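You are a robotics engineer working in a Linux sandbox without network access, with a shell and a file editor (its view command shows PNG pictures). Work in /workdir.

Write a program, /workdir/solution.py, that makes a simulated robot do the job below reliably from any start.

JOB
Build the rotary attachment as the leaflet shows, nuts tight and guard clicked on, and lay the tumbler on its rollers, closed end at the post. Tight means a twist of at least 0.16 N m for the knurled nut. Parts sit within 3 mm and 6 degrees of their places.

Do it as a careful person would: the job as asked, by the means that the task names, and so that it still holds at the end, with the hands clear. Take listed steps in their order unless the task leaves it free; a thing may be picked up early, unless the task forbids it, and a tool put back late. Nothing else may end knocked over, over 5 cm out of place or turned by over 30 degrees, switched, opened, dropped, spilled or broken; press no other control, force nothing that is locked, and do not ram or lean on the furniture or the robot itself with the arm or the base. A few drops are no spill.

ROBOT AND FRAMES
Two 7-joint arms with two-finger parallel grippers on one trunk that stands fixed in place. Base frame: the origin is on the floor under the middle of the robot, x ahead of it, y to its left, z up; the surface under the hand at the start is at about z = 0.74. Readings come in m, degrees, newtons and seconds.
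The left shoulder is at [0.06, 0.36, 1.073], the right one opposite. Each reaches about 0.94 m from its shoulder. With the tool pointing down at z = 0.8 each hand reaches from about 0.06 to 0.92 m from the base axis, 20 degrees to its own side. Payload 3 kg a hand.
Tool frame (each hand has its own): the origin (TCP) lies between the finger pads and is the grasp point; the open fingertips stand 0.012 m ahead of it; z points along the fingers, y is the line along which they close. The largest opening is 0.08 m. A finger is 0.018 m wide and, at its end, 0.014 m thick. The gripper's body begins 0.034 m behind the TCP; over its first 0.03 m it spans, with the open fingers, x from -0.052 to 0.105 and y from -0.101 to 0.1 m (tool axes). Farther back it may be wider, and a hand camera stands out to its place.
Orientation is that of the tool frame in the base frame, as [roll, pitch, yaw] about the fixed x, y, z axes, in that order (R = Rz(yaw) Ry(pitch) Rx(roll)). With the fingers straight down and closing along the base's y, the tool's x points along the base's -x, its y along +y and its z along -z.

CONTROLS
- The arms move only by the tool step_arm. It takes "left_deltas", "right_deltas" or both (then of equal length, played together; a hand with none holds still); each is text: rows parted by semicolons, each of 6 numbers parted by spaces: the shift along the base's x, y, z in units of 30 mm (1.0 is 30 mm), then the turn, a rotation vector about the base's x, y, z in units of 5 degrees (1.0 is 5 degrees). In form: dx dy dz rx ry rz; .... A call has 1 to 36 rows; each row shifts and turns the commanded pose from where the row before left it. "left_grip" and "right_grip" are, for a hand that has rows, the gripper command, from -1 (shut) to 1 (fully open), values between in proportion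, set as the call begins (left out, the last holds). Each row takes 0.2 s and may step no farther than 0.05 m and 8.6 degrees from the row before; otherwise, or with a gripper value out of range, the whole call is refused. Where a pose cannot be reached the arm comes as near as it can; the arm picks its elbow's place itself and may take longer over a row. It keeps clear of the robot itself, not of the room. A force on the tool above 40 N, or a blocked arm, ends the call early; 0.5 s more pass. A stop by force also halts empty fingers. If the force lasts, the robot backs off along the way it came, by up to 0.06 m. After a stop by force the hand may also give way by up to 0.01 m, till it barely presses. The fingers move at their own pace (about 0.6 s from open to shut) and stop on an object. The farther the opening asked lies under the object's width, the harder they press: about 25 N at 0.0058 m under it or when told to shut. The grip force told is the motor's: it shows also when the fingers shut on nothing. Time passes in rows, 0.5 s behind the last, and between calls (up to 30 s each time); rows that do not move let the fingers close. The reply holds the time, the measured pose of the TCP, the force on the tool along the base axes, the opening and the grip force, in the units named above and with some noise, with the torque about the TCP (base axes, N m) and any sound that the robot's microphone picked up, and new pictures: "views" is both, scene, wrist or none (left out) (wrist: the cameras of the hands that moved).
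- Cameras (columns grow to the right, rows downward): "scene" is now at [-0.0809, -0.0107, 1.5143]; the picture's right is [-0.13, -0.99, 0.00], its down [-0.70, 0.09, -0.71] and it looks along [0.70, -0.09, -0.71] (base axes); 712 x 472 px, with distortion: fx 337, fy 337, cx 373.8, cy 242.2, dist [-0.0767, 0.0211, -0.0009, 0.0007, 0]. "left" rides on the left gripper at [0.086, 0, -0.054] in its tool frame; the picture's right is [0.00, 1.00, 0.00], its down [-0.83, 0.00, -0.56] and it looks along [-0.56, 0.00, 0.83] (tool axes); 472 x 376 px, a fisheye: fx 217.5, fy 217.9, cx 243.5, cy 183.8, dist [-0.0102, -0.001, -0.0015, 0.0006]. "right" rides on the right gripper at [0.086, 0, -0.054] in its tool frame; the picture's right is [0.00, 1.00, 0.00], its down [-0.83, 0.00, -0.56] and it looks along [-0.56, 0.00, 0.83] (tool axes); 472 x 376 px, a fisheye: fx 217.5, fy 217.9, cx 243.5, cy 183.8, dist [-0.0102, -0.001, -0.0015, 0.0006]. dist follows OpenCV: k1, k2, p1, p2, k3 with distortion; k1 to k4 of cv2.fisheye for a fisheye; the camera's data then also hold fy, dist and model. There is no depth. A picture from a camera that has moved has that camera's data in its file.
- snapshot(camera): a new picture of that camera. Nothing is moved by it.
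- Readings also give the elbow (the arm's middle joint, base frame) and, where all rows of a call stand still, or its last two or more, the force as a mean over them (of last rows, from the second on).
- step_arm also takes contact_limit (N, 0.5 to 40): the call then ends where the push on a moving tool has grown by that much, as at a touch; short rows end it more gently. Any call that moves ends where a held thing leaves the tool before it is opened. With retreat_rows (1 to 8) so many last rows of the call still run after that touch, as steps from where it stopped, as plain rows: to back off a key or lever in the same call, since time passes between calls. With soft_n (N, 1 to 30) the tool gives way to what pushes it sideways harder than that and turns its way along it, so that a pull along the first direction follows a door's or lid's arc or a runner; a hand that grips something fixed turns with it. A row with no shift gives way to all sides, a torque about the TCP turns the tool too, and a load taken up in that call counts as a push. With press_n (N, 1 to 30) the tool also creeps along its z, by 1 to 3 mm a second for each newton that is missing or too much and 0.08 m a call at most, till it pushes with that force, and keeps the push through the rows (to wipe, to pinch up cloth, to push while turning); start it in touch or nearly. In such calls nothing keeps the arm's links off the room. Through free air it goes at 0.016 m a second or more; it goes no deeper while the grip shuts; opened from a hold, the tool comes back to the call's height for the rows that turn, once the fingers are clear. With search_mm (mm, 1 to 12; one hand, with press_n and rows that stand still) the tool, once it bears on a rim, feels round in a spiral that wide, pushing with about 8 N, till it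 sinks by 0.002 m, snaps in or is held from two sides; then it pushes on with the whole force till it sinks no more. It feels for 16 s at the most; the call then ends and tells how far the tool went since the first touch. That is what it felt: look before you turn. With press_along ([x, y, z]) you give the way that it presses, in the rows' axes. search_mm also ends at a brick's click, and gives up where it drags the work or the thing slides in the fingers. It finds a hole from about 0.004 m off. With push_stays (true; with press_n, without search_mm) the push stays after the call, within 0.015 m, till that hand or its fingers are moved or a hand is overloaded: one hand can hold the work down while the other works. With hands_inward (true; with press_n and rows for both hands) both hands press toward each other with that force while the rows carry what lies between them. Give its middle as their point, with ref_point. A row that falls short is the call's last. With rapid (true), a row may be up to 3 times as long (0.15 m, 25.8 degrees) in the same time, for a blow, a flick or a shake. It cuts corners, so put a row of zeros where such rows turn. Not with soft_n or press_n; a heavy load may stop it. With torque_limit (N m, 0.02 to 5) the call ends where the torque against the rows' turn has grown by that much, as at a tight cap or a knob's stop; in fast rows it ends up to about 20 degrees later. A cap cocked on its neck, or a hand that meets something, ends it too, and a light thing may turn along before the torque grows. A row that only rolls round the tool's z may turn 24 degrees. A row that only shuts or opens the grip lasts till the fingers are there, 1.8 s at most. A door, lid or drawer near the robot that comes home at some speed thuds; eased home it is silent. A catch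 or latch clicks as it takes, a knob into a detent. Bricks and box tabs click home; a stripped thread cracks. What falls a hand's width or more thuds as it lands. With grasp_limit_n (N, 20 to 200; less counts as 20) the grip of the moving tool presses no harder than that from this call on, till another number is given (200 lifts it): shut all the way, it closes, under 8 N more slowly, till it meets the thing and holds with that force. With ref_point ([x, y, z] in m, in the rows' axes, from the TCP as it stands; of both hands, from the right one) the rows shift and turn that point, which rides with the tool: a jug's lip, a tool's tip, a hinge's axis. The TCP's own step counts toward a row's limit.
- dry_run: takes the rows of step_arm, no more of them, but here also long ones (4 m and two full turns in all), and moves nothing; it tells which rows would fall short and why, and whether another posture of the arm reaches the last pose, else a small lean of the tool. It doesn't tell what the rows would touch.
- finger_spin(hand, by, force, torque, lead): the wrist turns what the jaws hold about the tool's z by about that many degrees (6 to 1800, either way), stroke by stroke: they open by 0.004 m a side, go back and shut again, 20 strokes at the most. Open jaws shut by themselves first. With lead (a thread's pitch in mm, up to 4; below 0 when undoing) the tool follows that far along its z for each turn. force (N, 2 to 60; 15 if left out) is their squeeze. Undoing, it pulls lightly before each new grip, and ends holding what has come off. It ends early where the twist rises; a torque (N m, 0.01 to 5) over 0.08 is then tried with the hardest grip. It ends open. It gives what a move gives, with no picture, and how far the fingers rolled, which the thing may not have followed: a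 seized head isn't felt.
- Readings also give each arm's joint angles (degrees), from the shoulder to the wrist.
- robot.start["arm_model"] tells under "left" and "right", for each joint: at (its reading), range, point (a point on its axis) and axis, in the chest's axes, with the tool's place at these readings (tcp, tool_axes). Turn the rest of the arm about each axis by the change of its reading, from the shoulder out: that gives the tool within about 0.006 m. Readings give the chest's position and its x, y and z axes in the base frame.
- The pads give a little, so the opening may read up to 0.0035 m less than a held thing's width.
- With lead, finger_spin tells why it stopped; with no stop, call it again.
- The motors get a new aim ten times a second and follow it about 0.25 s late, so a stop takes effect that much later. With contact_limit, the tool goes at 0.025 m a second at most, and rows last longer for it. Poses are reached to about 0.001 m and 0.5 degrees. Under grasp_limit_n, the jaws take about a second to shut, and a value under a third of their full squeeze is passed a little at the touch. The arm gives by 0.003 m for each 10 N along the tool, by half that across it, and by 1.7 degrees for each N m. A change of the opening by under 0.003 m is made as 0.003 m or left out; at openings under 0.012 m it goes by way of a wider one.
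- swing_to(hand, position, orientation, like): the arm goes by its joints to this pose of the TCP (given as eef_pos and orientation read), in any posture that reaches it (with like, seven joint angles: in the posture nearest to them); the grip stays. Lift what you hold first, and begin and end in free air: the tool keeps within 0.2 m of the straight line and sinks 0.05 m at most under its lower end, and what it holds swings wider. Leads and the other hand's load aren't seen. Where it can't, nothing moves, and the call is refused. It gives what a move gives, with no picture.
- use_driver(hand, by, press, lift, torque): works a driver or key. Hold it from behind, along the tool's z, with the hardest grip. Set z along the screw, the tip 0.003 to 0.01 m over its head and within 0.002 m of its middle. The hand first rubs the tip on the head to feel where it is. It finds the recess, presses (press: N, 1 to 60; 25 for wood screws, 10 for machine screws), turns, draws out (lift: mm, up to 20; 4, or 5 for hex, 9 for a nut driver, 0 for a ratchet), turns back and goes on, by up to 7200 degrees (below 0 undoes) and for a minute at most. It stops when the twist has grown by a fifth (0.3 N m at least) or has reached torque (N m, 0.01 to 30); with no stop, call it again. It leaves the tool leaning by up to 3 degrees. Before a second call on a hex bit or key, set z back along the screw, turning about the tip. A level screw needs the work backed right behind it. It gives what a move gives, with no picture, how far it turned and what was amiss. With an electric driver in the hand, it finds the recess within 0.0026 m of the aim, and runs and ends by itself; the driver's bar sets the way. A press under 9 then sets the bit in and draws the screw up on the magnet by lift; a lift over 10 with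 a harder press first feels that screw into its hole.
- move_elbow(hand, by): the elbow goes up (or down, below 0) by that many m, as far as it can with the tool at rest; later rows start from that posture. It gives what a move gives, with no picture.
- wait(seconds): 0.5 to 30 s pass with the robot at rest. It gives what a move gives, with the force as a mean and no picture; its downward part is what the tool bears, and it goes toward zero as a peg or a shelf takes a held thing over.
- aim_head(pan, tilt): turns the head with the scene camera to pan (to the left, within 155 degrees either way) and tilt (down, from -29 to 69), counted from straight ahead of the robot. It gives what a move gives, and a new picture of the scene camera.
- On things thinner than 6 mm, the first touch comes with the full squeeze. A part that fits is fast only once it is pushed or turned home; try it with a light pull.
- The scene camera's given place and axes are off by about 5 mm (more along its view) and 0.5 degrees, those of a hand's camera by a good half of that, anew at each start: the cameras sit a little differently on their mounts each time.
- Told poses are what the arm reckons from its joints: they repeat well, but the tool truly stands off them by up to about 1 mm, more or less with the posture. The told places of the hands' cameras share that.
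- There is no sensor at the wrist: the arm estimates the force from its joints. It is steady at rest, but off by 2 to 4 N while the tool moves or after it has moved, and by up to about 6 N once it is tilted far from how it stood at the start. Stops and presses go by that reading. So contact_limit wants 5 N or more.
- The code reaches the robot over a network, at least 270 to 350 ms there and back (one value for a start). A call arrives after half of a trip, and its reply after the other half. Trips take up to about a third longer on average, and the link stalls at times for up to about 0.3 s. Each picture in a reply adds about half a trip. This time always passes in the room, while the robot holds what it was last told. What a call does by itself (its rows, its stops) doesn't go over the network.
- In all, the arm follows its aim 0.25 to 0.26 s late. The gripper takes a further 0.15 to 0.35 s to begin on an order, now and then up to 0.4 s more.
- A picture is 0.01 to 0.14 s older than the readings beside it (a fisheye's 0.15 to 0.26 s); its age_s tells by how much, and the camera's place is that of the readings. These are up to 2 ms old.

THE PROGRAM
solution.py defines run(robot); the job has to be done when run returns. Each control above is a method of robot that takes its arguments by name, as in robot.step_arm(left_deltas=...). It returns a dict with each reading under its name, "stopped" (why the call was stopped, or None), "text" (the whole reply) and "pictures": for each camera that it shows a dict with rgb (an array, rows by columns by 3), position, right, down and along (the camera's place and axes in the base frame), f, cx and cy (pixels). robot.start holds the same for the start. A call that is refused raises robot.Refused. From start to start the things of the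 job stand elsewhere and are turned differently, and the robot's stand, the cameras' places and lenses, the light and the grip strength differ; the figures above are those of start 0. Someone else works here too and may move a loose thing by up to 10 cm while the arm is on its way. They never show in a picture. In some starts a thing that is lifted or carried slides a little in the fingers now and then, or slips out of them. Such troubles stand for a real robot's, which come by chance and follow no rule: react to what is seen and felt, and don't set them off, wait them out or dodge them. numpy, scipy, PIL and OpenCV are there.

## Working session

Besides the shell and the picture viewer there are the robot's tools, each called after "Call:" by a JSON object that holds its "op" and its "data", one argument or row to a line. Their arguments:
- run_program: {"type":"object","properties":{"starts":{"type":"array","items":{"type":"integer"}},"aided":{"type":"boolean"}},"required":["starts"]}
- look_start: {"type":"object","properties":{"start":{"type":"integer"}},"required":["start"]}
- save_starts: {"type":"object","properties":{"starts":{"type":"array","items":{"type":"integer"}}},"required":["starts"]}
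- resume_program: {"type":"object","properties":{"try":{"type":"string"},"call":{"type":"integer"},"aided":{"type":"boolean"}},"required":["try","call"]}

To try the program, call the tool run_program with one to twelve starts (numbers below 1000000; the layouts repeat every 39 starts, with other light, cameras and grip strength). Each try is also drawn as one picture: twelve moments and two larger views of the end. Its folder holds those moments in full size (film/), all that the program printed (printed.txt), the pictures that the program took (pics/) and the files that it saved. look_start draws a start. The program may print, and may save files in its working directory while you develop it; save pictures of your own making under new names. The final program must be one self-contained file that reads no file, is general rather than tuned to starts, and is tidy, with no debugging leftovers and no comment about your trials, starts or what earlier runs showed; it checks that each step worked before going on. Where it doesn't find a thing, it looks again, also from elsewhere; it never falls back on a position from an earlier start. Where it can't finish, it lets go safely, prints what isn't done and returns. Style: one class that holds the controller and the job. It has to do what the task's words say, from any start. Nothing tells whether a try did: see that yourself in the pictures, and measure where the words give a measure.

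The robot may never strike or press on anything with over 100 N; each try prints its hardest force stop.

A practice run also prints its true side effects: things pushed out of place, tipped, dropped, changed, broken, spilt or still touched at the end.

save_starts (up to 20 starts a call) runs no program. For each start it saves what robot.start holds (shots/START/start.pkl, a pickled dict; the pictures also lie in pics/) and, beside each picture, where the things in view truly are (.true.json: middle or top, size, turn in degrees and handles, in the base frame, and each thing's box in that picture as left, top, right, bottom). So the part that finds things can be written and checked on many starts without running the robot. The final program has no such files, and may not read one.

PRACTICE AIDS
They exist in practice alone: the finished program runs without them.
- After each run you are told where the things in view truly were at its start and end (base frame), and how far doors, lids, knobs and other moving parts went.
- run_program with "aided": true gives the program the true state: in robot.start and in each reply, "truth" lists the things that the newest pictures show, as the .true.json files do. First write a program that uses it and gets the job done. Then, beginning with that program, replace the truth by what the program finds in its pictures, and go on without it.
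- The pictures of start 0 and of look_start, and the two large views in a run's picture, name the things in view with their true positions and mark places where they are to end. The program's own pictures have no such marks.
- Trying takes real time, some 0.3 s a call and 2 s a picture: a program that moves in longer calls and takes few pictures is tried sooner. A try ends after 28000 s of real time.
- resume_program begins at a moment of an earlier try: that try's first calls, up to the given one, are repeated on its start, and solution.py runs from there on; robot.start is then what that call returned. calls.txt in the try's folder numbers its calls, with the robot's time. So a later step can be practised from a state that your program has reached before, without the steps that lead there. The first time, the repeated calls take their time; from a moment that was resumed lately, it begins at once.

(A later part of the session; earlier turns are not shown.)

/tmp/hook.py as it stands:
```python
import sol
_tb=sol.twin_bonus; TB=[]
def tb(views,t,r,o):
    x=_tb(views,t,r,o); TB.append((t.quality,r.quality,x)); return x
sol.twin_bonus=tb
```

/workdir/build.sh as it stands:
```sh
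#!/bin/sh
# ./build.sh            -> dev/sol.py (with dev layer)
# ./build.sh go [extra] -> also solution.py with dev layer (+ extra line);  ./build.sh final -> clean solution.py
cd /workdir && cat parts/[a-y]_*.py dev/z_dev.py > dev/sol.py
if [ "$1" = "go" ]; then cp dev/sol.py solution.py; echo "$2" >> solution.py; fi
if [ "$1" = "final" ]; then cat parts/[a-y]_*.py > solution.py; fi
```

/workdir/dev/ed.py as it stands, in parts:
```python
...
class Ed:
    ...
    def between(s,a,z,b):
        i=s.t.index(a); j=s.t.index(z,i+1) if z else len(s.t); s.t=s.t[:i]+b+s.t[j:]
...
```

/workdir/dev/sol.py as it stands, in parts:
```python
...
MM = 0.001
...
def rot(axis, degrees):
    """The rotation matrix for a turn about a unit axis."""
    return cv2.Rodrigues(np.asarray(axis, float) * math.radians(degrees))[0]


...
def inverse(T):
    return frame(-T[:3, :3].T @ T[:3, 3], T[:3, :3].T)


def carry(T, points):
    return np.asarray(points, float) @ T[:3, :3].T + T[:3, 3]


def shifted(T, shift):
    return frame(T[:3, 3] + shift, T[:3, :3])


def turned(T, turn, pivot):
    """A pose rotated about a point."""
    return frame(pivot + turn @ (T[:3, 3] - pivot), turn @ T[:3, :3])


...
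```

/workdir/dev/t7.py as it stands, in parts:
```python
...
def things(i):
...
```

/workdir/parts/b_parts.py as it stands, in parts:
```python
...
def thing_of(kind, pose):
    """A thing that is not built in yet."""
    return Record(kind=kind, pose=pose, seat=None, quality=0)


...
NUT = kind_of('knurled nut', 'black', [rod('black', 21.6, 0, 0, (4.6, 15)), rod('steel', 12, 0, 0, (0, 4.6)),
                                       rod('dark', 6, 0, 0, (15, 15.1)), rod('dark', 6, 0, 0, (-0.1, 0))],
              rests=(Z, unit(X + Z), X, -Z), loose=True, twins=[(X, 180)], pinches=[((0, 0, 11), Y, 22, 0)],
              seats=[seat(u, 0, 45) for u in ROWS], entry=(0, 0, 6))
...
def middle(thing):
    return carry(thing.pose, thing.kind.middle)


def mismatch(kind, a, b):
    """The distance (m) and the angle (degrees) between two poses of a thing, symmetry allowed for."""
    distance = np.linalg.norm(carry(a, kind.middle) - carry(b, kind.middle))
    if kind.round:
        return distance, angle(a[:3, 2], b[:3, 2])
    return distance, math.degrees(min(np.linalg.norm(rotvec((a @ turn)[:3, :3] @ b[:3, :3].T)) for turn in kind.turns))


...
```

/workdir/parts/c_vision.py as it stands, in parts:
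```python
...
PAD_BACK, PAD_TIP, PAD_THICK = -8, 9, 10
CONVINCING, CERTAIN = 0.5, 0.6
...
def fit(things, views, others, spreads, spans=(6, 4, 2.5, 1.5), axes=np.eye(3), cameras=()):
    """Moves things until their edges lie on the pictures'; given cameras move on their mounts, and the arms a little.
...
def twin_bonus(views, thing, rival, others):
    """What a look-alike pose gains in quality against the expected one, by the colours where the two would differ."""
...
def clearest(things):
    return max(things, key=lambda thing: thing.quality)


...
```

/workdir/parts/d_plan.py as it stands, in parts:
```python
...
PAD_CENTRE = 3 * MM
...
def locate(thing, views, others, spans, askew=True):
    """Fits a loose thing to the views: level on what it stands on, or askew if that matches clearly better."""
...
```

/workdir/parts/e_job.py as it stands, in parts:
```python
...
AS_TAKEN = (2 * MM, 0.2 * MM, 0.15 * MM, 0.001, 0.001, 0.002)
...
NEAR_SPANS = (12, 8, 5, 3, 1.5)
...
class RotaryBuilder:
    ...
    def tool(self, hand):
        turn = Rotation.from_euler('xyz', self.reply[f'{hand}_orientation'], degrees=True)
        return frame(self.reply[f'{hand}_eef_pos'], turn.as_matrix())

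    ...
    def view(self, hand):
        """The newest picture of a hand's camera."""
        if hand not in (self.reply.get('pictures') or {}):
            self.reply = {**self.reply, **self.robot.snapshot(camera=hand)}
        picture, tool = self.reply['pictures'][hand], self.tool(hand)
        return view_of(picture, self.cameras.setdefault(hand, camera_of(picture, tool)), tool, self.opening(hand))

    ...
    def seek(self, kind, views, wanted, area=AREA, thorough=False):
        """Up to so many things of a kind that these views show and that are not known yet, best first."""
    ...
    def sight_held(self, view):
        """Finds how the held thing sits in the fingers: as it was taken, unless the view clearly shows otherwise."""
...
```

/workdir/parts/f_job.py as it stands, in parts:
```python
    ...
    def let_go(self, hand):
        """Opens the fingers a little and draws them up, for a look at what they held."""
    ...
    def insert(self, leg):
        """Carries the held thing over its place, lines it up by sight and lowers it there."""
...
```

```bash
cd /workdir && cat > /tmp/e1.py <<'EOF'
import sys; sys.path.insert(0,'/workdir/dev')
from ed import Ed
with Ed('parts/c_vision.py') as R:
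    R.between("def twin_bonus(","    placed, total",'''def outdoes(views, thing, rival, others):
    """Whether a look-alike pose beats the expected one: by its edges, on average and in sum, and by its colours."""
    gain = (thing.quality - 0.3) * thing.support - (rival.quality - 0.3) * rival.support
    if thing.quality < rival.quality + 0.04 or gain < 0.03 * max(thing.support, rival.support):
        return False
''')
    R("    return 0.4 * total / count - 0.07\n","    return total > 0.2 * count\n")
with Ed('parts/b_parts.py') as R:
    R('''"""A thing that is not built in yet."""
    return Record(kind=kind, pose=pose, seat=None, quality=0)''','''"""A thing that is not built in yet. It is sure if it cannot have been taken for a look-alike pose."""
    return Record(kind=kind, pose=pose, seat=None, quality=0, sure=False)''')
with Ed('parts/e_job.py') as R:
    R.between("        others, fits = self.others(thing)","        distance, turn = mismatch(thing.kind, thing.pose, best.pose)",'''        others = self.others(thing)
        fits = [thing_of(thing.kind, thing.pose @ twin) for twin in [np.eye(4)] + thing.kind.twins * (not thing.sure)]
        for guess in fits:
            locate(guess, views, others, NEAR_SPANS)
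        best = clearest(guess for guess in fits if guess is fits[0] or outdoes(views, guess, fits[0], others))
''')
    R("""            self.things += self.seek(kind, views, len(kind.seats) or 1)
""","""            for thing in self.seek(kind, views, len(kind.seats) or 1):
                thing.sure = thing.quality > CERTAIN and thing.up is kind.rests[0] and kind is not NUT
                self.things.append(thing)
""")
    R.between("    def sight_held(self","    # Planning",'''    def sight_held(self, view):
        """Finds how the held thing sits in the fingers: as it was taken, unless the view clearly shows otherwise."""
        thing, others = self.held, self.others(self.held)
        best = pinched(thing, thing.taken, view, others)
        for twin in thing.kind.twins * (not thing.sure):
            guess = pinched(thing, thing.taken @ twin, view, others)
            best = guess if outdoes([view], guess, best, others) else best
        thing.quality = best.quality
        if best.quality < 0.8 * CONVINCING:
            raise RuntimeError(f'the {thing.kind.name} is not seen clearly in the fingers')
        thing.pose, thing.taken, thing.in_hand = best.pose, best.taken, inverse(view.tool) @ best.pose

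''')
    R("""AS_TAKEN = (2 * MM, 0.2 * MM, 0.15 * MM, 0.001, 0.001, 0.002)
SLID = (2 * MM, 0.2 * MM, 3 * MM, 0.001, 0.001, 0.002)
SWUNG = (2 * MM, 0.2 * MM, 3 * MM, 0.002, 0.1, 0.002)
""","")
    R("NEAR_SPANS = (12, 8, 5, 3, 1.5)\n","")
with Ed('parts/c_vision.py') as R:
    R("MOUNTING =","""AS_TAKEN = (2 * MM, 0.2 * MM, 0.15 * MM, 0.001, 0.001, 0.002)
SLID = (2 * MM, 0.2 * MM, 3 * MM, 0.001, 0.001, 0.002)
SWUNG = (2 * MM, 0.2 * MM, 3 * MM, 0.002, 0.1, 0.002)
MOUNTING =""")
    R("PAD_BACK, PAD_TIP, PAD_THICK = -8, 9, 10\n","NEAR_SPANS = (12, 8, 5, 3, 1.5)\nPAD_BACK, PAD_TIP, PAD_THICK = -8, 9, 10\nPAD_CENTRE = 3 * MM\n")
    R("def outdoes(",'''def pinched(thing, taken, view, others):
    """The best fit of a held thing, which may have slid down or swung between the pads since it was taken in a given pose."""
    axes, pads, best = view.tool[:3, :3] @ thing.axes, carry(view.tool, PAD_CENTRE * Z), Record(merit=-1)
    downs, swinging = (0, 6 * MM, 12 * MM), 0.13 if thing.kind.radius > 0.04 else 0.25
    ways = [(AS_TAKEN, 0, 0, 0)] + [(SLID, 0.07, 0, down) for down in downs]
    ways += [(SWUNG, swinging, turn, down) for turn in (0, 12, -12, 25, -25) for down in downs]
    kind = Record(shape=thing.kind.shape, middle=carry(inverse(taken), PAD_CENTRE * Z))
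    for spreads, doubt, turn, down in ways:
        pose = shifted(turned(view.tool @ taken, rot(axes[:, 1], turn), pads), -down * axes[:, 2])
        guess = Record(kind=kind, taken=taken, pose=pose)
        fit([guess], [view], others, [spreads], NEAR_SPANS, axes)
        across, _, up = (middle(guess) - pads) @ axes / MM
        guess.merit = guess.quality - doubt - np.clip(0.02 * (abs(across) - 2), 0, 0.1) - np.clip(0.04 * (up - 1.5), 0, 0.1)
        best = max(best, guess, key=lambda option: option.merit)
        if best.merit > 0.68 and spreads is SWUNG:
            break
    return best


def outdoes(''')
with Ed('parts/d_plan.py') as R:
    R("PAD_CENTRE = 3 * MM\n","")
with Ed('parts/f_job.py') as R:
    R("""        view, thing.pose = self.let_go(hand), way.spot
""","""        view, thing.pose, thing.sure = self.let_go(hand), way.spot, thing.sure and square
""")
with Ed('dev/z_dev.py') as R:
    R("    if b.held and not hasattr","    for t in b.things: vars(t).setdefault('sure',False)\n    if b.held and not hasattr")
with Ed('dev/u4.py') as R:
    R("    b.things=T;","    for t in T: t.sure=True\n    b.things=T;")
EOF
python3 /tmp/e1.py && ./build.sh; cd dev; export OMP_NUM_THREADS=1; sed -i '/hook.py/d; /if TB and/d; /TB.clear/d' ev2.py
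(python3 ev2.py 019_start42 019_start45 019_start46 019_start47 019_start53 019_start54 018_start15 018_start8 > o1.txt 2>&1 &) ; python3 ev2.py 019_start61 019_start66 019_start67 019_start73 019_start76 019_start77 018_start16 018_start7 > o2.txt 2>&1; sleep 10; cat o1.txt o2.txt
```

```text
  117 pick gear guard False q0.26 moved 0 0 [ 2.48 22.1   0.  ] 0
  122 pick roller True q0.79 moved 8 1 [22.69  0.08 -3.32] 91
  126 held roller q0.67 moved 25 180 [-0.4  -2.04  1.87] 90
  127 held roller q0.67 moved 23 180 [-0.45 -1.67  2.77] 90
019_start42 [19, 13] 24s pblo0.61 hblo0.76 ptum0.69 pmot0.76 hmot0.80 prol0.71 pgua0.26 hrol0.65 pbar0.78 hbar0.74 pnut0.82 hnut0.75
019_start45 [15, 4] 13s pblo0.59 hblo0.72 ptum0.61 pmot0.69
  84 pick roller True q0.69 moved 6 2 [4.07 2.68 2.25] 90
  108 held roller q0.76 moved 10 13 [-0.7   0.34 -0.26] 78
019_start46 [14, 14] 32s pblo0.64 hblo0.60 ptum0.61 pmot0.68 hmot0.58 prol0.69 hrol0.69 pbar0.84 hbar0.60 pnut0.75 hnut0.71
019_start47 [20, 3] 14s pblo0.61 hblo0.76 ptum0.71 pmot0.70
019_start53 [12, 13] 23s pblo0.74 hblo0.77 ptum0.66 pmot0.65 hmot0.61 prol0.73 hrol0.79 pbar0.90 hbar0.71 pnut0.82 hnut0.78
019_start54 [18, 13] 25s pblo0.62 hblo0.70 ptum0.69 pmot0.69 hmot0.65 prol0.72 hrol0.62 pbar0.89 hbar0.72 pgua0.84 pnut0.84 hnut0.79
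018_start15 [5, 3] 8s pblo0.67 hblo0.67 ptum0.72
018_start8 [4, 3] 7s pblo0.66 hblo0.75 ptum0.70
019_start61 [12, 13] 23s pblo0.79 hblo0.79 ptum0.70 pmot0.77 hmot0.79 prol0.78 hrol0.63 pbar0.86 hbar0.80 pnut0.78 hnut0.71
019_start66 [21, 3] 12s pblo0.76 hblo0.75 ptum0.70
019_start67 [13, 13] 20s pblo0.69 hblo0.68 ptum0.73 pmot0.78 hmot0.70 prol0.73 hrol0.59 pbar0.89 hbar0.78 pnut0.80 hnut0.64
019_start73 [23, 3] 15s pblo0.74 hblo0.73 ptum0.65
  153 pick bearing block True q0.86 moved 3 90 [ 0.19 -0.75 -0.5 ] 90
  161 pick bearing block True q0.85 moved 0 90 [-1.06  0.42 -0.51] 90
  169 pick bearing block True q0.84 moved 1 93 [-0.24 -1.3  -0.51] 90
  170 pick bearing block True q0.85 moved 0 90 [-0.19 -1.21 -0.51] 90
019_start76 [19, 3] 14s pblo0.66 hblo0.70 ptum0.71 pgua0.89
019_start77 [11, 13] 21s pblo0.75 hblo0.79 pmot0.73 hmot0.80 prol0.76 hrol0.67 pbar0.90 hbar0.69 pnut0.84 hnut0.76
  77 held bearing block q0.81 moved 3 5 [ 0.5   0.42 -1.36] 2
  115 pick motor True q0.67 moved 6 1 [-4.21 -2.14  0.33] 0
  386 pick tumbler True q0.73 moved 6 0 [1.02 6.23 0.04] 0
018_start16 [22, 16] 27s pblo0.78 hblo0.70 ptum0.69 pmot0.67 hmot0.64 pgua0.87 prol0.78 hrol0.62 pbar0.89 hbar0.80 pnut0.75 hnut0.61 hgua0.82 ppos0.80 hpos0.63 htum0.71
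  321 held gear guard q0.76 moved 5 8 [ 2.34  0.8  -0.63] 11
018_start7 [16, 12] 23s pblo0.68 hblo0.71 ptum0.68 pmot0.73 hmot0.67 prol0.69 hrol0.68 pbar0.89 hbar0.69 pnut0.70 hnut0.61 pgua0.85 hgua0.76
```

```bash
cd /workdir && ./build.sh go && rm -rf /tmp/mk && mkdir /tmp/mk && cp dev/*.py /tmp/mk && cd /tmp/mk && sed -i "s#/workdir/dev#/tmp/mk#" off.py && export OMP_NUM_THREADS=1 && (nohup python3 mock.py 3 $(seq 0 2 38) > /tmp/mk/a.txt 2>&1 &) ; (cd /tmp/mk; OMP_NUM_THREADS=1 nohup python3 mock.py 3 $(seq 1 2 38) > /tmp/mk/b.txt 2>&1 &)
```

```text
(no output)
```

Call:
{"op": "run_program", "data": {
  "starts": [81,84,85,86,92,93,100,105,106,112,115,116],
  "aided": true
}}

```text
start 81: the program ran to its end; ended at 1009 s after 340 calls; force stops 0; side effects: none; picture: runs/020_start81/film.png
truly, at the start (base frame, m): rotary base middle [0.8, 0.017, 0.776], turned -88.0 degrees; bearing block middle [0.821, 0.33, 0.757], turned -164.0 degrees; bearing block middle [0.753, 0.299, 0.757], turned 96.0 degrees; bearing block middle [0.593, 0.266, 0.757], turned 75.0 degrees; bearing block middle [0.611, 0.324, 0.757], turned 82.0 degrees; stepper motor middle [0.926, 0.281, 0.763], turned 107.0 degrees; drive roller middle [0.732, -0.251, 0.763], turned -90.0 degrees; drive roller middle [0.732, -0.309, 0.763], turned -90.0 degrees; keeper bar middle [0.647, 0.159, 0.758], turned -90.0 degrees; keeper bar middle [0.647, 0.071, 0.75], turned -93.0 degrees; stop post middle [0.645, -0.06, 0.793], turned 0.0 degrees; steel tumbler middle [0.844, -0.185, 0.796], turned 6.0 degrees; knurled nut middle [0.643, 0.114, 0.752], turned 163.0 degrees; knurled nut middle [0.688, -0.036, 0.752], turned 13.0 degrees; gear guard middle [0.66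, -0.162, 0.767], turned -96.0 degrees; gripper finger middle [0.645, 0.41, 0.764], turned 8.0 degrees
truly, at the end (base frame, m): rotary base middle [0.809, 0.04, 0.776], turned -106.0 degrees; bearing block middle [0.8, 0.098, 0.771], turned 74.0 degrees; bearing block middle [0.753, -0.067, 0.771], turned -107.0 degrees; bearing block middle [0.799, -0.08, 0.771], turned -106.0 degrees; stepper motor middle [0.838, 0.139, 0.777], turned -106.0 degrees; drive roller middle [0.826, 0.011, 0.784], turned 164.0 degrees; drive roller middle [0.779, 0.024, 0.784], turned 164.0 degrees; keeper bar middle [0.824, 0.092, 0.794], turned -107.0 degrees; keeper bar middle [0.776, -0.074, 0.794], turned -106.0 degrees; stop post middle [0.783, -0.047, 0.802], turned -17.0 degrees; steel tumbler middle [0.801, 0.013, 0.816], turned 164.0 degrees; knurled nut middle [0.776, -0.074, 0.806], turned 132.0 degrees; knurled nut middle [0.824, 0.092, 0.806], turned 131.0 degrees; gear guard middle [0.831, 0.116, 0.781], turned -106.0 degrees; dropper bottle middle [0.555, -0.47, 0.784], turned -90.0 degrees; lens brush middle [0.555, -0.55, 0.791], turned -90.0 degrees
262 the fingers did not close on the nut as they should
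340 The attachment is built and the tumbler lies on its rollers.
end 340 calls 1009.2 s; cpu 120

start 84: the program ran to its end; ended at 467 s after 128 calls; force stops 0; side effects: none; picture: runs/020_start84/film.png
truly, at the start (base frame, m): rotary base middle [0.801, 0.154, 0.776], turned -85.0 degrees; bearing block middle [0.691, 0.451, 0.757], turned 58.0 degrees; bearing block middle [0.669, 0.307, 0.757], turned 118.0 degrees; bearing block middle [0.798, 0.39, 0.757], turned -40.0 degrees; bearing block middle [0.738, 0.411, 0.757], turned -179.0 degrees; stepper motor middle [0.946, 0.365, 0.763], turned -72.0 degrees; drive roller middle [0.732, -0.151, 0.763], turned -90.0 degrees; drive roller middle [0.732, -0.209, 0.763], turned -90.0 degrees; keeper bar middle [0.645, 0.25, 0.758], turned -90.0 degrees; keeper bar middle [0.646, 0.202, 0.758], turned -88.0 degrees; stop post middle [0.645, 0.04, 0.793], turned 0.0 degrees; steel tumbler middle [0.762, -0.068, 0.796], turned -36.0 degrees; knurled nut middle [0.696, 0.074, 0.75], turned 123.0 degrees; knurled nut middle [0.631, 0.095, 0.752], turned -6.0 degrees; gear guard middle [0.635, -0.061, 0.767], turned 143.0 degrees; gripper finger middle [0.645, 0.51, 0.764], turned 8.0 degrees
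truly, at the end (base frame, m): rotary base middle [0.801, 0.154, 0.776], turned -85.0 degrees; bearing block middle [0.787, 0.034, 0.771], turned 95.0 degrees; bearing block middle [0.82, 0.21, 0.771], turned 95.0 degrees; bearing block middle [0.772, 0.206, 0.771], turned -85.0 degrees; bearing block middle [0.835, 0.038, 0.771], turned 95.0 degrees; stepper motor middle [0.946, 0.365, 0.763], turned -72.0 degrees; drive roller middle [0.732, -0.151, 0.763], turned -90.0 degrees; drive roller middle [0.732, -0.209, 0.763], turned -90.0 degrees; keeper bar middle [0.645, 0.25, 0.758], turned -90.0 degrees; keeper bar middle [0.646, 0.202, 0.758], turned -88.0 degrees; stop post middle [0.645, 0.04, 0.793], turned 0.0 degrees; steel tumbler middle [0.729, 0.435, 0.796], turned 93.0 degrees; knurled nut middle [0.696, 0.074, 0.75], turned 123.0 degrees; knurled nut middle [0.631, 0.095, 0.752], turned -6.0 degrees; gear guard middle [0.635, -0.061, 0.767], turned 143.0 degrees; lens brush middle [0.555, -0.45, 0.791], turned -90.0 degrees
45 the bearing block slipped out of the fingers
91 the left hand was stopped: stopped in row 2 (left hand): the arm was blocked (forearm on something outside); t
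95 the left hand was stopped: stopped in row 2 (left hand): the arm was blocked (forearm on something outside); t
100 the left hand was stopped on its way: stopped in row 36 (left hand): the arm was blocked (forearm on something
104 the left hand was stopped: stopped in row 2 (left hand): the arm was blocked (forearm on something outside); t
108 the left hand was stopped: stopped in row 2 (left hand): the arm was blocked (forearm on something outside); t
115 the fingers met something on the way down to the motor
120 the fingers met something on the way down to the motor
125 the fingers met something on the way down to the motor
128 Not done: motor not in place, roller not in place, roller not in place, keeper bar not in place, keeper bar no
end 128 calls 466.3 s; cpu 112

start 85: the program ran to its end; ended at 991 s after 358 calls; force stops 0; side effects: none; picture: runs/020_start85/film.png
truly, at the start (base frame, m): rotary base middle [0.802, 0.107, 0.776], turned -85.0 degrees; bearing block middle [0.695, 0.391, 0.757], turned -74.0 degrees; bearing block middle [0.911, 0.406, 0.757], turned 50.0 degrees; bearing block middle [0.652, 0.317, 0.757], turned -35.0 degrees; bearing block middle [0.744, 0.337, 0.757], turned 67.0 degrees; stepper motor middle [0.793, 0.409, 0.763], turned -71.0 degrees; drive roller middle [0.732, -0.151, 0.763], turned -90.0 degrees; drive roller middle [0.732, -0.209, 0.763], turned -90.0 degrees; keeper bar middle [0.642, 0.244, 0.758], turned -92.0 degrees; keeper bar middle [0.645, 0.2, 0.758], turned -90.0 degrees; stop post middle [0.645, 0.04, 0.793], turned 0.0 degrees; steel tumbler middle [0.761, -0.087, 0.796], turned 4.0 degrees; knurled nut middle [0.699, 0.1, 0.749], turned 13.0 degrees; knurled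 nut middle [0.579, 0.103, 0.747], turned 61.0 degrees; gear guard middle [0.636, -0.061, 0.767], turned 174.0 degrees; dropper bottle middle [0.555, -0.37, 0.784], turned -90.0 degrees
truly, at the end (base frame, m): rotary base middle [0.799, 0.105, 0.776], turned -86.0 degrees; bearing block middle [0.83, -0.011, 0.771], turned -86.0 degrees; bearing block middle [0.782, -0.014, 0.771], turned 94.0 degrees; bearing block middle [0.771, 0.158, 0.771], turned 94.0 degrees; stepper motor middle [0.792, 0.209, 0.777], turned -87.0 degrees; drive roller middle [0.824, 0.084, 0.784], turned -176.0 degrees; drive roller middle [0.776, 0.079, 0.784], turned -176.0 degrees; keeper bar middle [0.806, -0.012, 0.794], turned -86.0 degrees; keeper bar middle [0.796, 0.16, 0.794], turned -87.0 degrees; stop post middle [0.805, 0.016, 0.802], turned 34.0 degrees; steel tumbler middle [0.8, 0.08, 0.816], turned 3.0 degrees; knurled nut middle [0.806, -0.012, 0.806], turned -49.0 degrees; knurled nut middle [0.795, 0.159, 0.806], turned 9.0 degrees; gear guard middle [0.794, 0.185, 0.781], turned 94.0 degrees; lens brush middle [0.555, -0.45, 0.791], turned -90.0 degrees; dropper bottle middle [0.555, -0.37, 0.784], turned -90.0 degrees
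358 The attachment is built and the tumbler lies on its rollers.
end 358 calls 990.9 s; cpu 119

start 86: the program ran to its end; ended at 860 s after 298 calls; force stops 0; side effects: none; picture: runs/020_start86/film.png
truly, at the start (base frame, m): rotary base middle [0.775, 0.163, 0.776], turned -90.0 degrees; bearing block middle [0.707, 0.499, 0.757], turned 101.0 degrees; bearing block middle [0.912, 0.369, 0.757], turned -146.0 degrees; bearing block middle [0.828, 0.386, 0.757], turned -5.0 degrees; bearing block middle [0.76, 0.398, 0.757], turned -151.0 degrees; stepper motor middle [0.675, 0.411, 0.763], turned -113.0 degrees; drive roller middle [0.732, -0.101, 0.763], turned -90.0 degrees; drive roller middle [0.732, -0.159, 0.763], turned -90.0 degrees; keeper bar middle [0.644, 0.303, 0.758], turned -97.0 degrees; keeper bar middle [0.645, 0.25, 0.758], turned -90.0 degrees; stop post middle [0.645, 0.09, 0.793], turned 0.0 degrees; steel tumbler middle [0.814, -0.032, 0.796], turned -2.0 degrees; knurled nut middle [0.594, 0.16, 0.75], turned 142.0 degrees; knurled nut middle [0.581, 0.094, 0.747], turned -161.0 degrees; gear guard middle [0.647, -0.032, 0.767], turned 94.0 degrees; swab tube middle [0.635, -0.32, 0.786], turned -90.0 degrees
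truly, at the end (base frame, m): rotary base middle [0.774, 0.164, 0.776], turned -90.0 degrees; bearing block middle [0.799, 0.046, 0.771], turned 91.0 degrees; bearing block middle [0.75, 0.046, 0.771], turned -90.0 degrees; bearing block middle [0.75, 0.217, 0.771], turned -89.0 degrees; stepper motor middle [0.773, 0.268, 0.777], turned -90.0 degrees; drive roller middle [0.798, 0.14, 0.784], turned -179.0 degrees; drive roller middle [0.75, 0.14, 0.784], turned -180.0 degrees; keeper bar middle [0.775, 0.045, 0.794], turned 90.0 degrees; keeper bar middle [0.774, 0.218, 0.794], turned -90.0 degrees; stop post middle [0.774, 0.073, 0.802], turned 1.0 degrees; steel tumbler middle [0.774, 0.136, 0.816], turned -180.0 degrees; knurled nut middle [0.774, 0.046, 0.806], turned -143.0 degrees; knurled nut middle [0.774, 0.218, 0.806], turned 82.0 degrees; gear guard middle [0.773, 0.243, 0.781], turned 91.0 degrees; lens brush middle [0.555, -0.4, 0.791], turned -90.0 degrees; dropper bottle middle [0.555, -0.32, 0.784], turned -90.0 degrees
298 The attachment is built and the tumbler lies on its rollers.
end 298 calls 860.3 s; cpu 100

start 92: the program ran to its end; ended at 976 s after 351 calls; force stops 0; side effects: none; picture: runs/020_start92/film.png
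truly, at the start (base frame, m): rotary base middle [0.797, 0.163, 0.776], turned -92.0 degrees; bearing block middle [0.773, 0.434, 0.757], turned 141.0 degrees; bearing block middle [0.787, 0.347, 0.757], turned 151.0 degrees; bearing block middle [0.7, 0.395, 0.757], turned -82.0 degrees; bearing block middle [0.749, 0.48, 0.757], turned -103.0 degrees; stepper motor middle [0.854, 0.445, 0.763], turned 109.0 degrees; drive roller middle [0.732, -0.101, 0.763], turned -90.0 degrees; drive roller middle [0.732, -0.159, 0.763], turned -90.0 degrees; keeper bar middle [0.646, 0.291, 0.758], turned -86.0 degrees; keeper bar middle [0.644, 0.252, 0.758], turned -89.0 degrees; stop post middle [0.645, 0.09, 0.793], turned 0.0 degrees; steel tumbler middle [0.838, -0.026, 0.796], turned 174.0 degrees; knurled nut middle [0.638, 0.212, 0.752], turned 3.0 degrees; knurled nut middle [0.664, 0.135, 0.752], turned 126.0 degrees; gear guard middle [0.651, -0.02, 0.767], turned -99.0 degrees; dropper bottle middle [0.555, -0.32, 0.784], turned -90.0 degrees
truly, at the end (base frame, m): rotary base middle [0.788, 0.162, 0.776], turned -95.0 degrees; bearing block middle [0.801, 0.043, 0.771], turned 85.0 degrees; bearing block middle [0.769, 0.218, 0.771], turned -96.0 degrees; bearing block middle [0.753, 0.047, 0.771], turned -95.0 degrees; stepper motor middle [0.798, 0.265, 0.777], turned -95.0 degrees; drive roller middle [0.81, 0.137, 0.784], turned 175.0 degrees; drive roller middle [0.761, 0.141, 0.784], turned 175.0 degrees; keeper bar middle [0.793, 0.216, 0.794], turned -96.0 degrees; keeper bar middle [0.777, 0.045, 0.794], turned 85.0 degrees; stop post middle [0.78, 0.072, 0.802], turned -20.0 degrees; steel tumbler middle [0.785, 0.137, 0.816], turned -4.0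 degrees; knurled nut middle [0.777, 0.045, 0.806], turned 147.0 degrees; knurled nut middle [0.793, 0.216, 0.806], turned -30.0 degrees; gear guard middle [0.795, 0.242, 0.781], turned 84.0 degrees; lens brush middle [0.555, -0.4, 0.791], turned -90.0 degrees; dropper bottle middle [0.555, -0.32, 0.784], turned -90.0 degrees
351 The attachment is built and the tumbler lies on its rollers.
end 351 calls 976.2 s; cpu 86

start 93: the program ran to its end; ended at 1035 s after 318 calls; force stops 0; side effects: none; picture: runs/020_start93/film.png
truly, at the start (base frame, m): rotary base middle [0.79, 0.014, 0.776], turned -96.0 degrees; bearing block middle [0.676, 0.308, 0.757], turned -148.0 degrees; bearing block middle [0.857, 0.286, 0.757], turned -58.0 degrees; bearing block middle [0.755, 0.2, 0.757], turned -152.0 degrees; bearing block middle [0.936, 0.298, 0.757], turned 138.0 degrees; stepper motor middle [0.755, 0.306, 0.763], turned 25.0 degrees; drive roller middle [0.732, -0.251, 0.763], turned -90.0 degrees; drive roller middle [0.732, -0.309, 0.763], turned -90.0 degrees; keeper bar middle [0.645, 0.15, 0.758], turned -90.0 degrees; keeper bar middle [0.647, 0.076, 0.75], turned -89.0 degrees; stop post middle [0.645, -0.06, 0.793], turned 0.0 degrees; steel tumbler middle [0.756, -0.186, 0.796], turned 7.0 degrees; knurled nut middle [0.682, -0.009, 0.752], turned 164.0 degrees; knurled nut middle [0.63, -0.001, 0.752], turned -107.0 degrees; gear guard middle [0.646, -0.157, 0.767], turned 54.0 degrees; gripper finger middle [0.645, 0.41, 0.764], turned 8.0 degrees
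truly, at the end (base frame, m): rotary base middle [0.789, 0.014, 0.776], turned -96.0 degrees; bearing block middle [0.801, -0.105, 0.771], turned 85.0 degrees; bearing block middle [0.77, 0.07, 0.771], turned -95.0 degrees; bearing block middle [0.753, -0.101, 0.771], turned 85.0 degrees; stepper motor middle [0.798, 0.118, 0.777], turned -95.0 degrees; drive roller middle [0.81, -0.013, 0.784], turned 175.0 degrees; drive roller middle [0.762, -0.008, 0.784], turned 175.0 degrees; keeper bar middle [0.793, 0.068, 0.794], turned 85.0 degrees; keeper bar middle [0.777, -0.103, 0.794], turned 85.0 degrees; stop post middle [0.779, -0.075, 0.802], turned 25.0 degrees; steel tumbler middle [0.786, -0.012, 0.816], turned 175.0 degrees; knurled nut middle [0.794, 0.068, 0.806], turned -40.0 degrees; knurled nut middle [0.777, -0.103, 0.806], turned 173.0 degrees; gear guard middle [0.796, 0.094, 0.781], turned -95.0 degrees; dropper bottle middle [0.555, -0.47, 0.784], turned -90.0 degrees; lens brush middle [0.555, -0.55, 0.791], turned -90.0 degrees
65 the bearing block is not where it was; looking for it
123 the hand has no room to bring the keeper bar home as it is held
318 The attachment is built and the tumbler lies on its rollers.
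end 318 calls 1034.5 s; cpu 173

start 100: the program ran to its end; ended at 805 s after 275 calls; force stops 0; side effects: none; picture: runs/020_start100/film.png
truly, at the start (base frame, m): rotary base middle [0.747, -0.021, 0.776], turned -90.0 degrees; bearing block middle [0.598, 0.261, 0.757], turned 6.0 degrees; bearing block middle [0.855, 0.249, 0.757], turned -139.0 degrees; bearing block middle [0.539, 0.133, 0.757], turned 79.0 degrees; bearing block middle [0.576, 0.191, 0.757], turned 151.0 degrees; stepper motor middle [0.672, 0.196, 0.763], turned -166.0 degrees; drive roller middle [0.682, -0.301, 0.763], turned -90.0 degrees; drive roller middle [0.682, -0.359, 0.763], turned -90.0 degrees; keeper bar middle [0.595, 0.1, 0.758], turned -90.0 degrees; keeper bar middle [0.593, 0.061, 0.758], turned -91.0 degrees; stop post middle [0.595, -0.11, 0.793], turned 0.0 degrees; steel tumbler middle [0.75, -0.226, 0.796], turned -167.0 degrees; knurled nut middle [0.592, -0.046, 0.752], turned -91.0 degrees; knurled nut middle [0.533, -0.118, 0.751], turned -90.0 degrees; gear guard middle [0.603, -0.203, 0.767], turned -122.0 degrees; gripper finger middle [0.595, 0.36, 0.764], turned 8.0 degrees
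truly, at the end (base frame, m): rotary base middle [0.747, -0.021, 0.776], turned -89.0 degrees; bearing block middle [0.724, -0.139, 0.771], turned -90.0 degrees; bearing block middle [0.722, 0.032, 0.771], turned 91.0 degrees; bearing block middle [0.772, -0.139, 0.771], turned 90.0 degrees; stepper motor middle [0.746, 0.083, 0.777], turned -90.0 degrees; drive roller middle [0.771, -0.044, 0.784], turned -179.0 degrees; drive roller middle [0.722, -0.045, 0.784], turned -179.0 degrees; keeper bar middle [0.748, -0.139, 0.794], turned -90.0 degrees; keeper bar middle [0.747, 0.033, 0.794], turned -89.0 degrees; stop post middle [0.748, -0.112, 0.802], turned -15.0 degrees; steel tumbler middle [0.747, -0.049, 0.816], turned -179.0 degrees; knurled nut middle [0.746, 0.033, 0.806], turned -61.0 degrees; knurled nut middle [0.748, -0.139, 0.806], turned -52.0 degrees; gear guard middle [0.746, 0.058, 0.781], turned 91.0 degrees; dropper bottle middle [0.505, -0.52, 0.784], turned -90.0 degrees; lens brush middle [0.505, -0.6, 0.791], turned -90.0 degrees
275 The attachment is built and the tumbler lies on its rollers.
end 275 calls 805.2 s; cpu 108

start 105: the program ran to its end; ended at 1094 s after 380 calls; force stops 1, the hardest at 40 N; side effects: none; picture: runs/020_start105/film.png
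truly, at the start (base frame, m): rotary base middle [0.803, -0.019, 0.776], turned -95.0 degrees; bearing block middle [0.664, 0.218, 0.757], turned -139.0 degrees; bearing block middle [0.576, 0.092, 0.757], turned -178.0 degrees; bearing block middle [0.678, -0.162, 0.757], turned 94.0 degrees; bearing block middle [0.784, 0.269, 0.757], turned 47.0 degrees; stepper motor middle [0.909, 0.281, 0.763], turned 114.0 degrees; drive roller middle [0.732, -0.301, 0.763], turned -90.0 degrees; drive roller middle [0.732, -0.359, 0.763], turned -90.0 degrees; keeper bar middle [0.645, 0.091, 0.758], turned -88.0 degrees; keeper bar middle [0.644, 0.037, 0.758], turned -87.0 degrees; stop post middle [0.645, -0.11, 0.793], turned 0.0 degrees; steel tumbler middle [0.793, -0.22, 0.796], turned -165.0 degrees; knurled nut middle [0.581, -0.004, 0.747], turned -92.0 degrees; knurled nut middle [0.679, -0.013, 0.752], turned -29.0 degrees; gear guard middle [0.686, -0.233, 0.767], turned -67.0 degrees; dropper bottle middle [0.555, -0.52, 0.784], turned -90.0 degrees
truly, at the end (base frame, m): rotary base middle [0.798, -0.018, 0.776], turned -92.0 degrees; bearing block middle [0.776, 0.036, 0.771], turned -92.0 degrees; bearing block middle [0.817, -0.138, 0.771], turned -92.0 degrees; bearing block middle [0.769, -0.135, 0.771], turned 87.0 degrees; stepper motor middle [0.801, 0.085, 0.777], turned -92.0 degrees; drive roller middle [0.821, -0.044, 0.784], turned 178.0 degrees; drive roller middle [0.773, -0.043, 0.784], turned 178.0 degrees; keeper bar middle [0.794, -0.136, 0.794], turned -91.0 degrees; keeper bar middle [0.799, 0.036, 0.794], turned -92.0 degrees; stop post middle [0.795, -0.109, 0.802], turned 14.0 degrees; steel tumbler middle [0.796, -0.045,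 0.817], turned -2.0 degrees; knurled nut middle [0.794, -0.136, 0.806], turned -150.0 degrees; knurled nut middle [0.8, 0.036, 0.806], turned -13.0 degrees; gear guard middle [0.801, 0.061, 0.781], turned -92.0 degrees; dropper bottle middle [0.555, -0.52, 0.784], turned -90.0 degrees; lens brush middle [0.555, -0.6, 0.791], turned -90.0 degrees
280 the right hand was stopped over the nut: stopped in row 8 (right hand): the force on the tool passed its limit
321 the guard did not click
365 the left hand did not get to its place
380 The attachment is built and the tumbler lies on its rollers.
end 380 calls 1093.9 s; cpu 119

start 106: the program ran to its end; ended at 944 s after 330 calls; force stops 0; side effects: none; picture: runs/020_start106/film.png
truly, at the start (base frame, m): rotary base middle [0.805, 0.069, 0.776], turned -89.0 degrees; bearing block middle [0.63, 0.282, 0.757], turned 56.0 degrees; bearing block middle [0.67, 0.405, 0.757], turned 115.0 degrees; bearing block middle [0.582, 0.298, 0.757], turned 170.0 degrees; bearing block middle [0.728, 0.27, 0.757], turned 151.0 degrees; stepper motor middle [0.832, 0.342, 0.763], turned 142.0 degrees; drive roller middle [0.732, -0.201, 0.763], turned -90.0 degrees; drive roller middle [0.732, -0.259, 0.763], turned -90.0 degrees; keeper bar middle [0.643, 0.202, 0.758], turned -92.0 degrees; keeper bar middle [0.645, 0.15, 0.758], turned -90.0 degrees; stop post middle [0.645, -0.01, 0.793], turned 0.0 degrees; steel tumbler middle [0.749, -0.128, 0.796], turned -23.0 degrees; knurled nut middle [0.676, 0.086, 0.752], turned -88.0 degrees; knurled nut middle [0.624, 0.063, 0.752], turned 115.0 degrees; gear guard middle [0.625, -0.106, 0.767], turned -176.0 degrees; swab tube middle [0.635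, -0.42, 0.786], turned -90.0 degrees
truly, at the end (base frame, m): rotary base middle [0.803, 0.068, 0.776], turned -89.0 degrees; bearing block middle [0.777, 0.122, 0.771], turned 91.0 degrees; bearing block middle [0.782, -0.051, 0.771], turned 91.0 degrees; bearing block middle [0.829, -0.05, 0.771], turned -88.0 degrees; bearing block middle [0.825, 0.122, 0.771], turned -89.0 degrees; stepper motor middle [0.801, 0.172, 0.777], turned -89.0 degrees; drive roller middle [0.828, 0.043, 0.784], turned -179.0 degrees; drive roller middle [0.779, 0.041, 0.784], turned -179.0 degrees; keeper bar middle [0.806, -0.05, 0.794], turned -89.0 degrees; keeper bar middle [0.801, 0.122, 0.794], turned -89.0 degrees; stop post middle [0.805, -0.022, 0.802], turned -29.0 degrees; steel tumbler middle [0.804, 0.041, 0.816], turned 1.0 degrees; knurled nut middle [0.801, 0.122, 0.806], turned -152.0 degrees; knurled nut middle [0.806, -0.05, 0.806], turned 174.0 degrees; gear guard middle [0.801, 0.148, 0.781], turned 91.0 degrees; lens brush middle [0.555, -0.5, 0.791], turned -90.0 degrees
330 The attachment is built and the tumbler lies on its rollers.
end 330 calls 944.3 s; cpu 114

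start 112: the program ran to its end; ended at 1189 s after 420 calls; force stops 0; side effects: none; picture: runs/020_start112/film.png
truly, at the start (base frame, m): rotary base middle [0.821, 0.11, 0.776], turned -92.0 degrees; bearing block middle [0.769, 0.462, 0.757], turned 85.0 degrees; bearing block middle [0.703, 0.295, 0.757], turned 88.0 degrees; bearing block middle [0.669, 0.369, 0.757], turned -176.0 degrees; bearing block middle [0.81, 0.371, 0.757], turned -77.0 degrees; stepper motor middle [0.891, 0.429, 0.763], turned -82.0 degrees; drive roller middle [0.782, -0.151, 0.763], turned -90.0 degrees; drive roller middle [0.782, -0.209, 0.763], turned -90.0 degrees; keeper bar middle [0.697, 0.25, 0.758], turned -93.0 degrees; keeper bar middle [0.695, 0.2, 0.758], turned -90.0 degrees; stop post middle [0.695, 0.04, 0.793], turned 0.0 degrees; steel tumbler middle [0.837, -0.086, 0.796], turned 8.0 degrees; knurled nut middle [0.662, 0.148, 0.752], turned 30.0 degrees; knurled nut middle [0.676, 0.084, 0.752], turned 89.0 degrees; gear guard middle [0.691, -0.085, 0.767], turned -74.0 degrees; dropper bottle middle [0.605, -0.37, 0.784], turned -90.0 degrees
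truly, at the end (base frame, m): rotary base middle [0.819, 0.11, 0.776], turned -92.0 degrees; bearing block middle [0.791, -0.008, 0.771], turned 88.0 degrees; bearing block middle [0.839, -0.009, 0.771], turned 88.0 degrees; bearing block middle [0.798, 0.165, 0.771], turned -92.0 degrees; stepper motor middle [0.823, 0.214, 0.777], turned -92.0 degrees; drive roller middle [0.843, 0.085, 0.784], turned 178.0 degrees; drive roller middle [0.794, 0.086, 0.784], turned 178.0 degrees; keeper bar middle [0.815, -0.008, 0.794], turned -92.0 degrees; keeper bar middle [0.821, 0.164, 0.794], turned -92.0 degrees; stop post middle [0.816, 0.02, 0.802], turned 43.0 degrees; steel tumbler middle [0.818, 0.083, 0.816], turned 178.0 degrees; knurled nut middle [0.821, 0.164, 0.806], turned 84.0 degrees; knurled nut middle [0.815, -0.008, 0.806], turned 50.0 degrees; gear guard middle [0.822, 0.189, 0.781], turned -92.0 degrees; lens brush middle [0.605, -0.45, 0.791], turned -90.0 degrees; dropper bottle middle [0.605, -0.37, 0.784], turned -90.0 degrees
90 the hand has no room to bring the roller home as it is held
411 the base is not where it was; looking for it
420 The attachment is built and the tumbler lies on its rollers.
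end 420 calls 1188.6 s; cpu 173

start 115: the program ran to its end; ended at 1336 s after 460 calls; force stops 0; side effects: none; picture: runs/020_start115/film.png
truly, at the start (base frame, m): rotary base middle [0.848, 0.064, 0.776], turned -94.0 degrees; bearing block middle [0.783, 0.377, 0.757], turned 75.0 degrees; bearing block middle [0.928, 0.313, 0.757], turned 75.0 degrees; bearing block middle [0.679, 0.281, 0.757], turned -63.0 degrees; bearing block middle [0.724, 0.379, 0.757], turned 58.0 degrees; stepper motor middle [0.756, 0.276, 0.763], turned 89.0 degrees; drive roller middle [0.782, -0.201, 0.763], turned -90.0 degrees; drive roller middle [0.782, -0.259, 0.763], turned -90.0 degrees; keeper bar middle [0.695, 0.2, 0.758], turned -90.0 degrees; keeper bar middle [0.694, 0.135, 0.758], turned -89.0 degrees; stop post middle [0.695, -0.01, 0.793], turned 0.0 degrees; steel tumbler middle [0.791, -0.129, 0.796], turned 10.0 degrees; knurled nut middle [0.634, 0.079, 0.747], turned 56.0 degrees; knurled nut middle [0.692, 0.073, 0.752], turned -1.0 degrees; gear guard middle [0.713, -0.092, 0.767], turned 163.0 degrees; dropper bottle middle [0.605, -0.42, 0.784], turned -90.0 degrees
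truly, at the end (base frame, m): rotary base middle [0.845, 0.062, 0.776], turned -93.0 degrees; bearing block middle [0.814, -0.054, 0.771], turned 87.0 degrees; bearing block middle [0.825, 0.117, 0.771], turned 86.0 degrees; bearing block middle [0.862, -0.057, 0.771], turned -93.0 degrees; stepper motor middle [0.852, 0.166, 0.777], turned -93.0 degrees; drive roller middle [0.867, 0.036, 0.784], turned 177.0 degrees; drive roller middle [0.82, 0.041, 0.784], turned 176.0 degrees; keeper bar middle [0.838, -0.055, 0.794], turned -93.0 degrees; keeper bar middle [0.848, 0.116, 0.794], turned -93.0 degrees; stop post middle [0.84, -0.028, 0.802], turned -33.0 degrees; steel tumbler middle [0.844, 0.035, 0.817], turned 176.0 degrees; knurled nut middle [0.838, -0.055, 0.806], turned -7.0 degrees; knurled nut middle [0.848, 0.116, 0.806], turned 8.0 degrees; gear guard middle [0.85, 0.141, 0.782], turned -93.0 degrees; lens brush middle [0.605, -0.5, 0.791], turned -90.0 degrees; dropper bottle middle [0.605, -0.42, 0.784], turned -90.0 degrees
95 the roller cannot go to its place as it is held
107 the hand has no room to bring the roller home as it is held
410 the guard did not click
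418 the guard did not click
426 the guard did not click
434 the guard did not click
434 gear guard: in place, but not fast
460 Not done: gear guard not fast
end 460 calls 1335.7 s; cpu 188

start 116: the program ran to its end; ended at 1034 s after 277 calls; force stops 1, the hardest at 40 N; side effects: none; picture: runs/020_start116/film.png
truly, at the start (base frame, m): rotary base middle [0.743, 0.07, 0.776], turned -88.0 degrees; bearing block middle [0.557, 0.297, 0.757], turned 38.0 degrees; bearing block middle [0.555, 0.397, 0.757], turned 180.0 degrees; bearing block middle [0.754, 0.329, 0.757], turned -32.0 degrees; bearing block middle [0.686, 0.257, 0.757], turned -6.0 degrees; stepper motor middle [0.911, 0.353, 0.763], turned 137.0 degrees; drive roller middle [0.682, -0.201, 0.763], turned -90.0 degrees; drive roller middle [0.682, -0.259, 0.763], turned -90.0 degrees; keeper bar middle [0.595, 0.2, 0.758], turned -90.0 degrees; keeper bar middle [0.597, 0.153, 0.758], turned -89.0 degrees; stop post middle [0.595, -0.01, 0.793], turned 0.0 degrees; steel tumbler middle [0.632, -0.132, 0.796], turned 27.0 degrees; knurled nut middle [0.598, 0.113, 0.752], turned -149.0 degrees; knurled nut middle [0.649, 0.071, 0.748], turned 88.0 degrees; gear guard middle [0.527, -0.037, 0.767], turned -176.0 degrees; gripper finger middle [0.595, 0.46, 0.764], turned 8.0 degrees
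truly, at the end (base frame, m): rotary base middle [0.742, 0.069, 0.776], turned -88.0 degrees; bearing block middle [0.716, 0.122, 0.771], turned 91.0 degrees; bearing block middle [0.769, -0.048, 0.771], turned 92.0 degrees; bearing block middle [0.72, -0.05, 0.771], turned 91.0 degrees; stepper motor middle [0.739, 0.174, 0.777], turned -88.0 degrees; drive roller middle [0.766, 0.044, 0.784], turned -178.0 degrees; drive roller middle [0.718, 0.044, 0.784], turned -179.0 degrees; keeper bar middle [0.74, 0.123, 0.794], turned -89.0 degrees; keeper bar middle [0.65, 0.248, 0.745], turned 90.0 degrees; stop post middle [0.595, -0.01, 0.793], turned 0.0 degrees; steel tumbler middle [0.632, -0.132, 0.796], turned 27.0 degrees; knurled nut middle [0.598, 0.113, 0.752], turned -149.0 degrees; knurled nut middle [0.649, 0.071, 0.748], turned 88.0 degrees; gear guard middle [0.527, -0.037, 0.767], turned -176.0 degrees; lens brush middle [0.505, -0.5, 0.791], turned -90.0 degrees; dropper bottle middle [0.505, -0.42, 0.784], turned -90.0 degrees
14 the bearing block slipped out of the fingers
51 the bearing block slipped out of the fingers
111 the bearing block slipped out of the fingers
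130 the bearing block slipped out of the fingers
220 the keeper bar cannot be lined up with its place
229 the fingers did not close on the keeper bar as they should
232 the left hand did not get to its place
239 the fingers did not close on the keeper bar as they should
245 the fingers did not close on the keeper bar as they should
254 the left hand did not get to its place
263 the left hand did not get to its place
272 the left hand did not get to its place
277 Not done: keeper bar not in place, knurled nut not in place, knurled nut not in place, gear guard not in place
end 277 calls 1033.3 s; cpu 261
```

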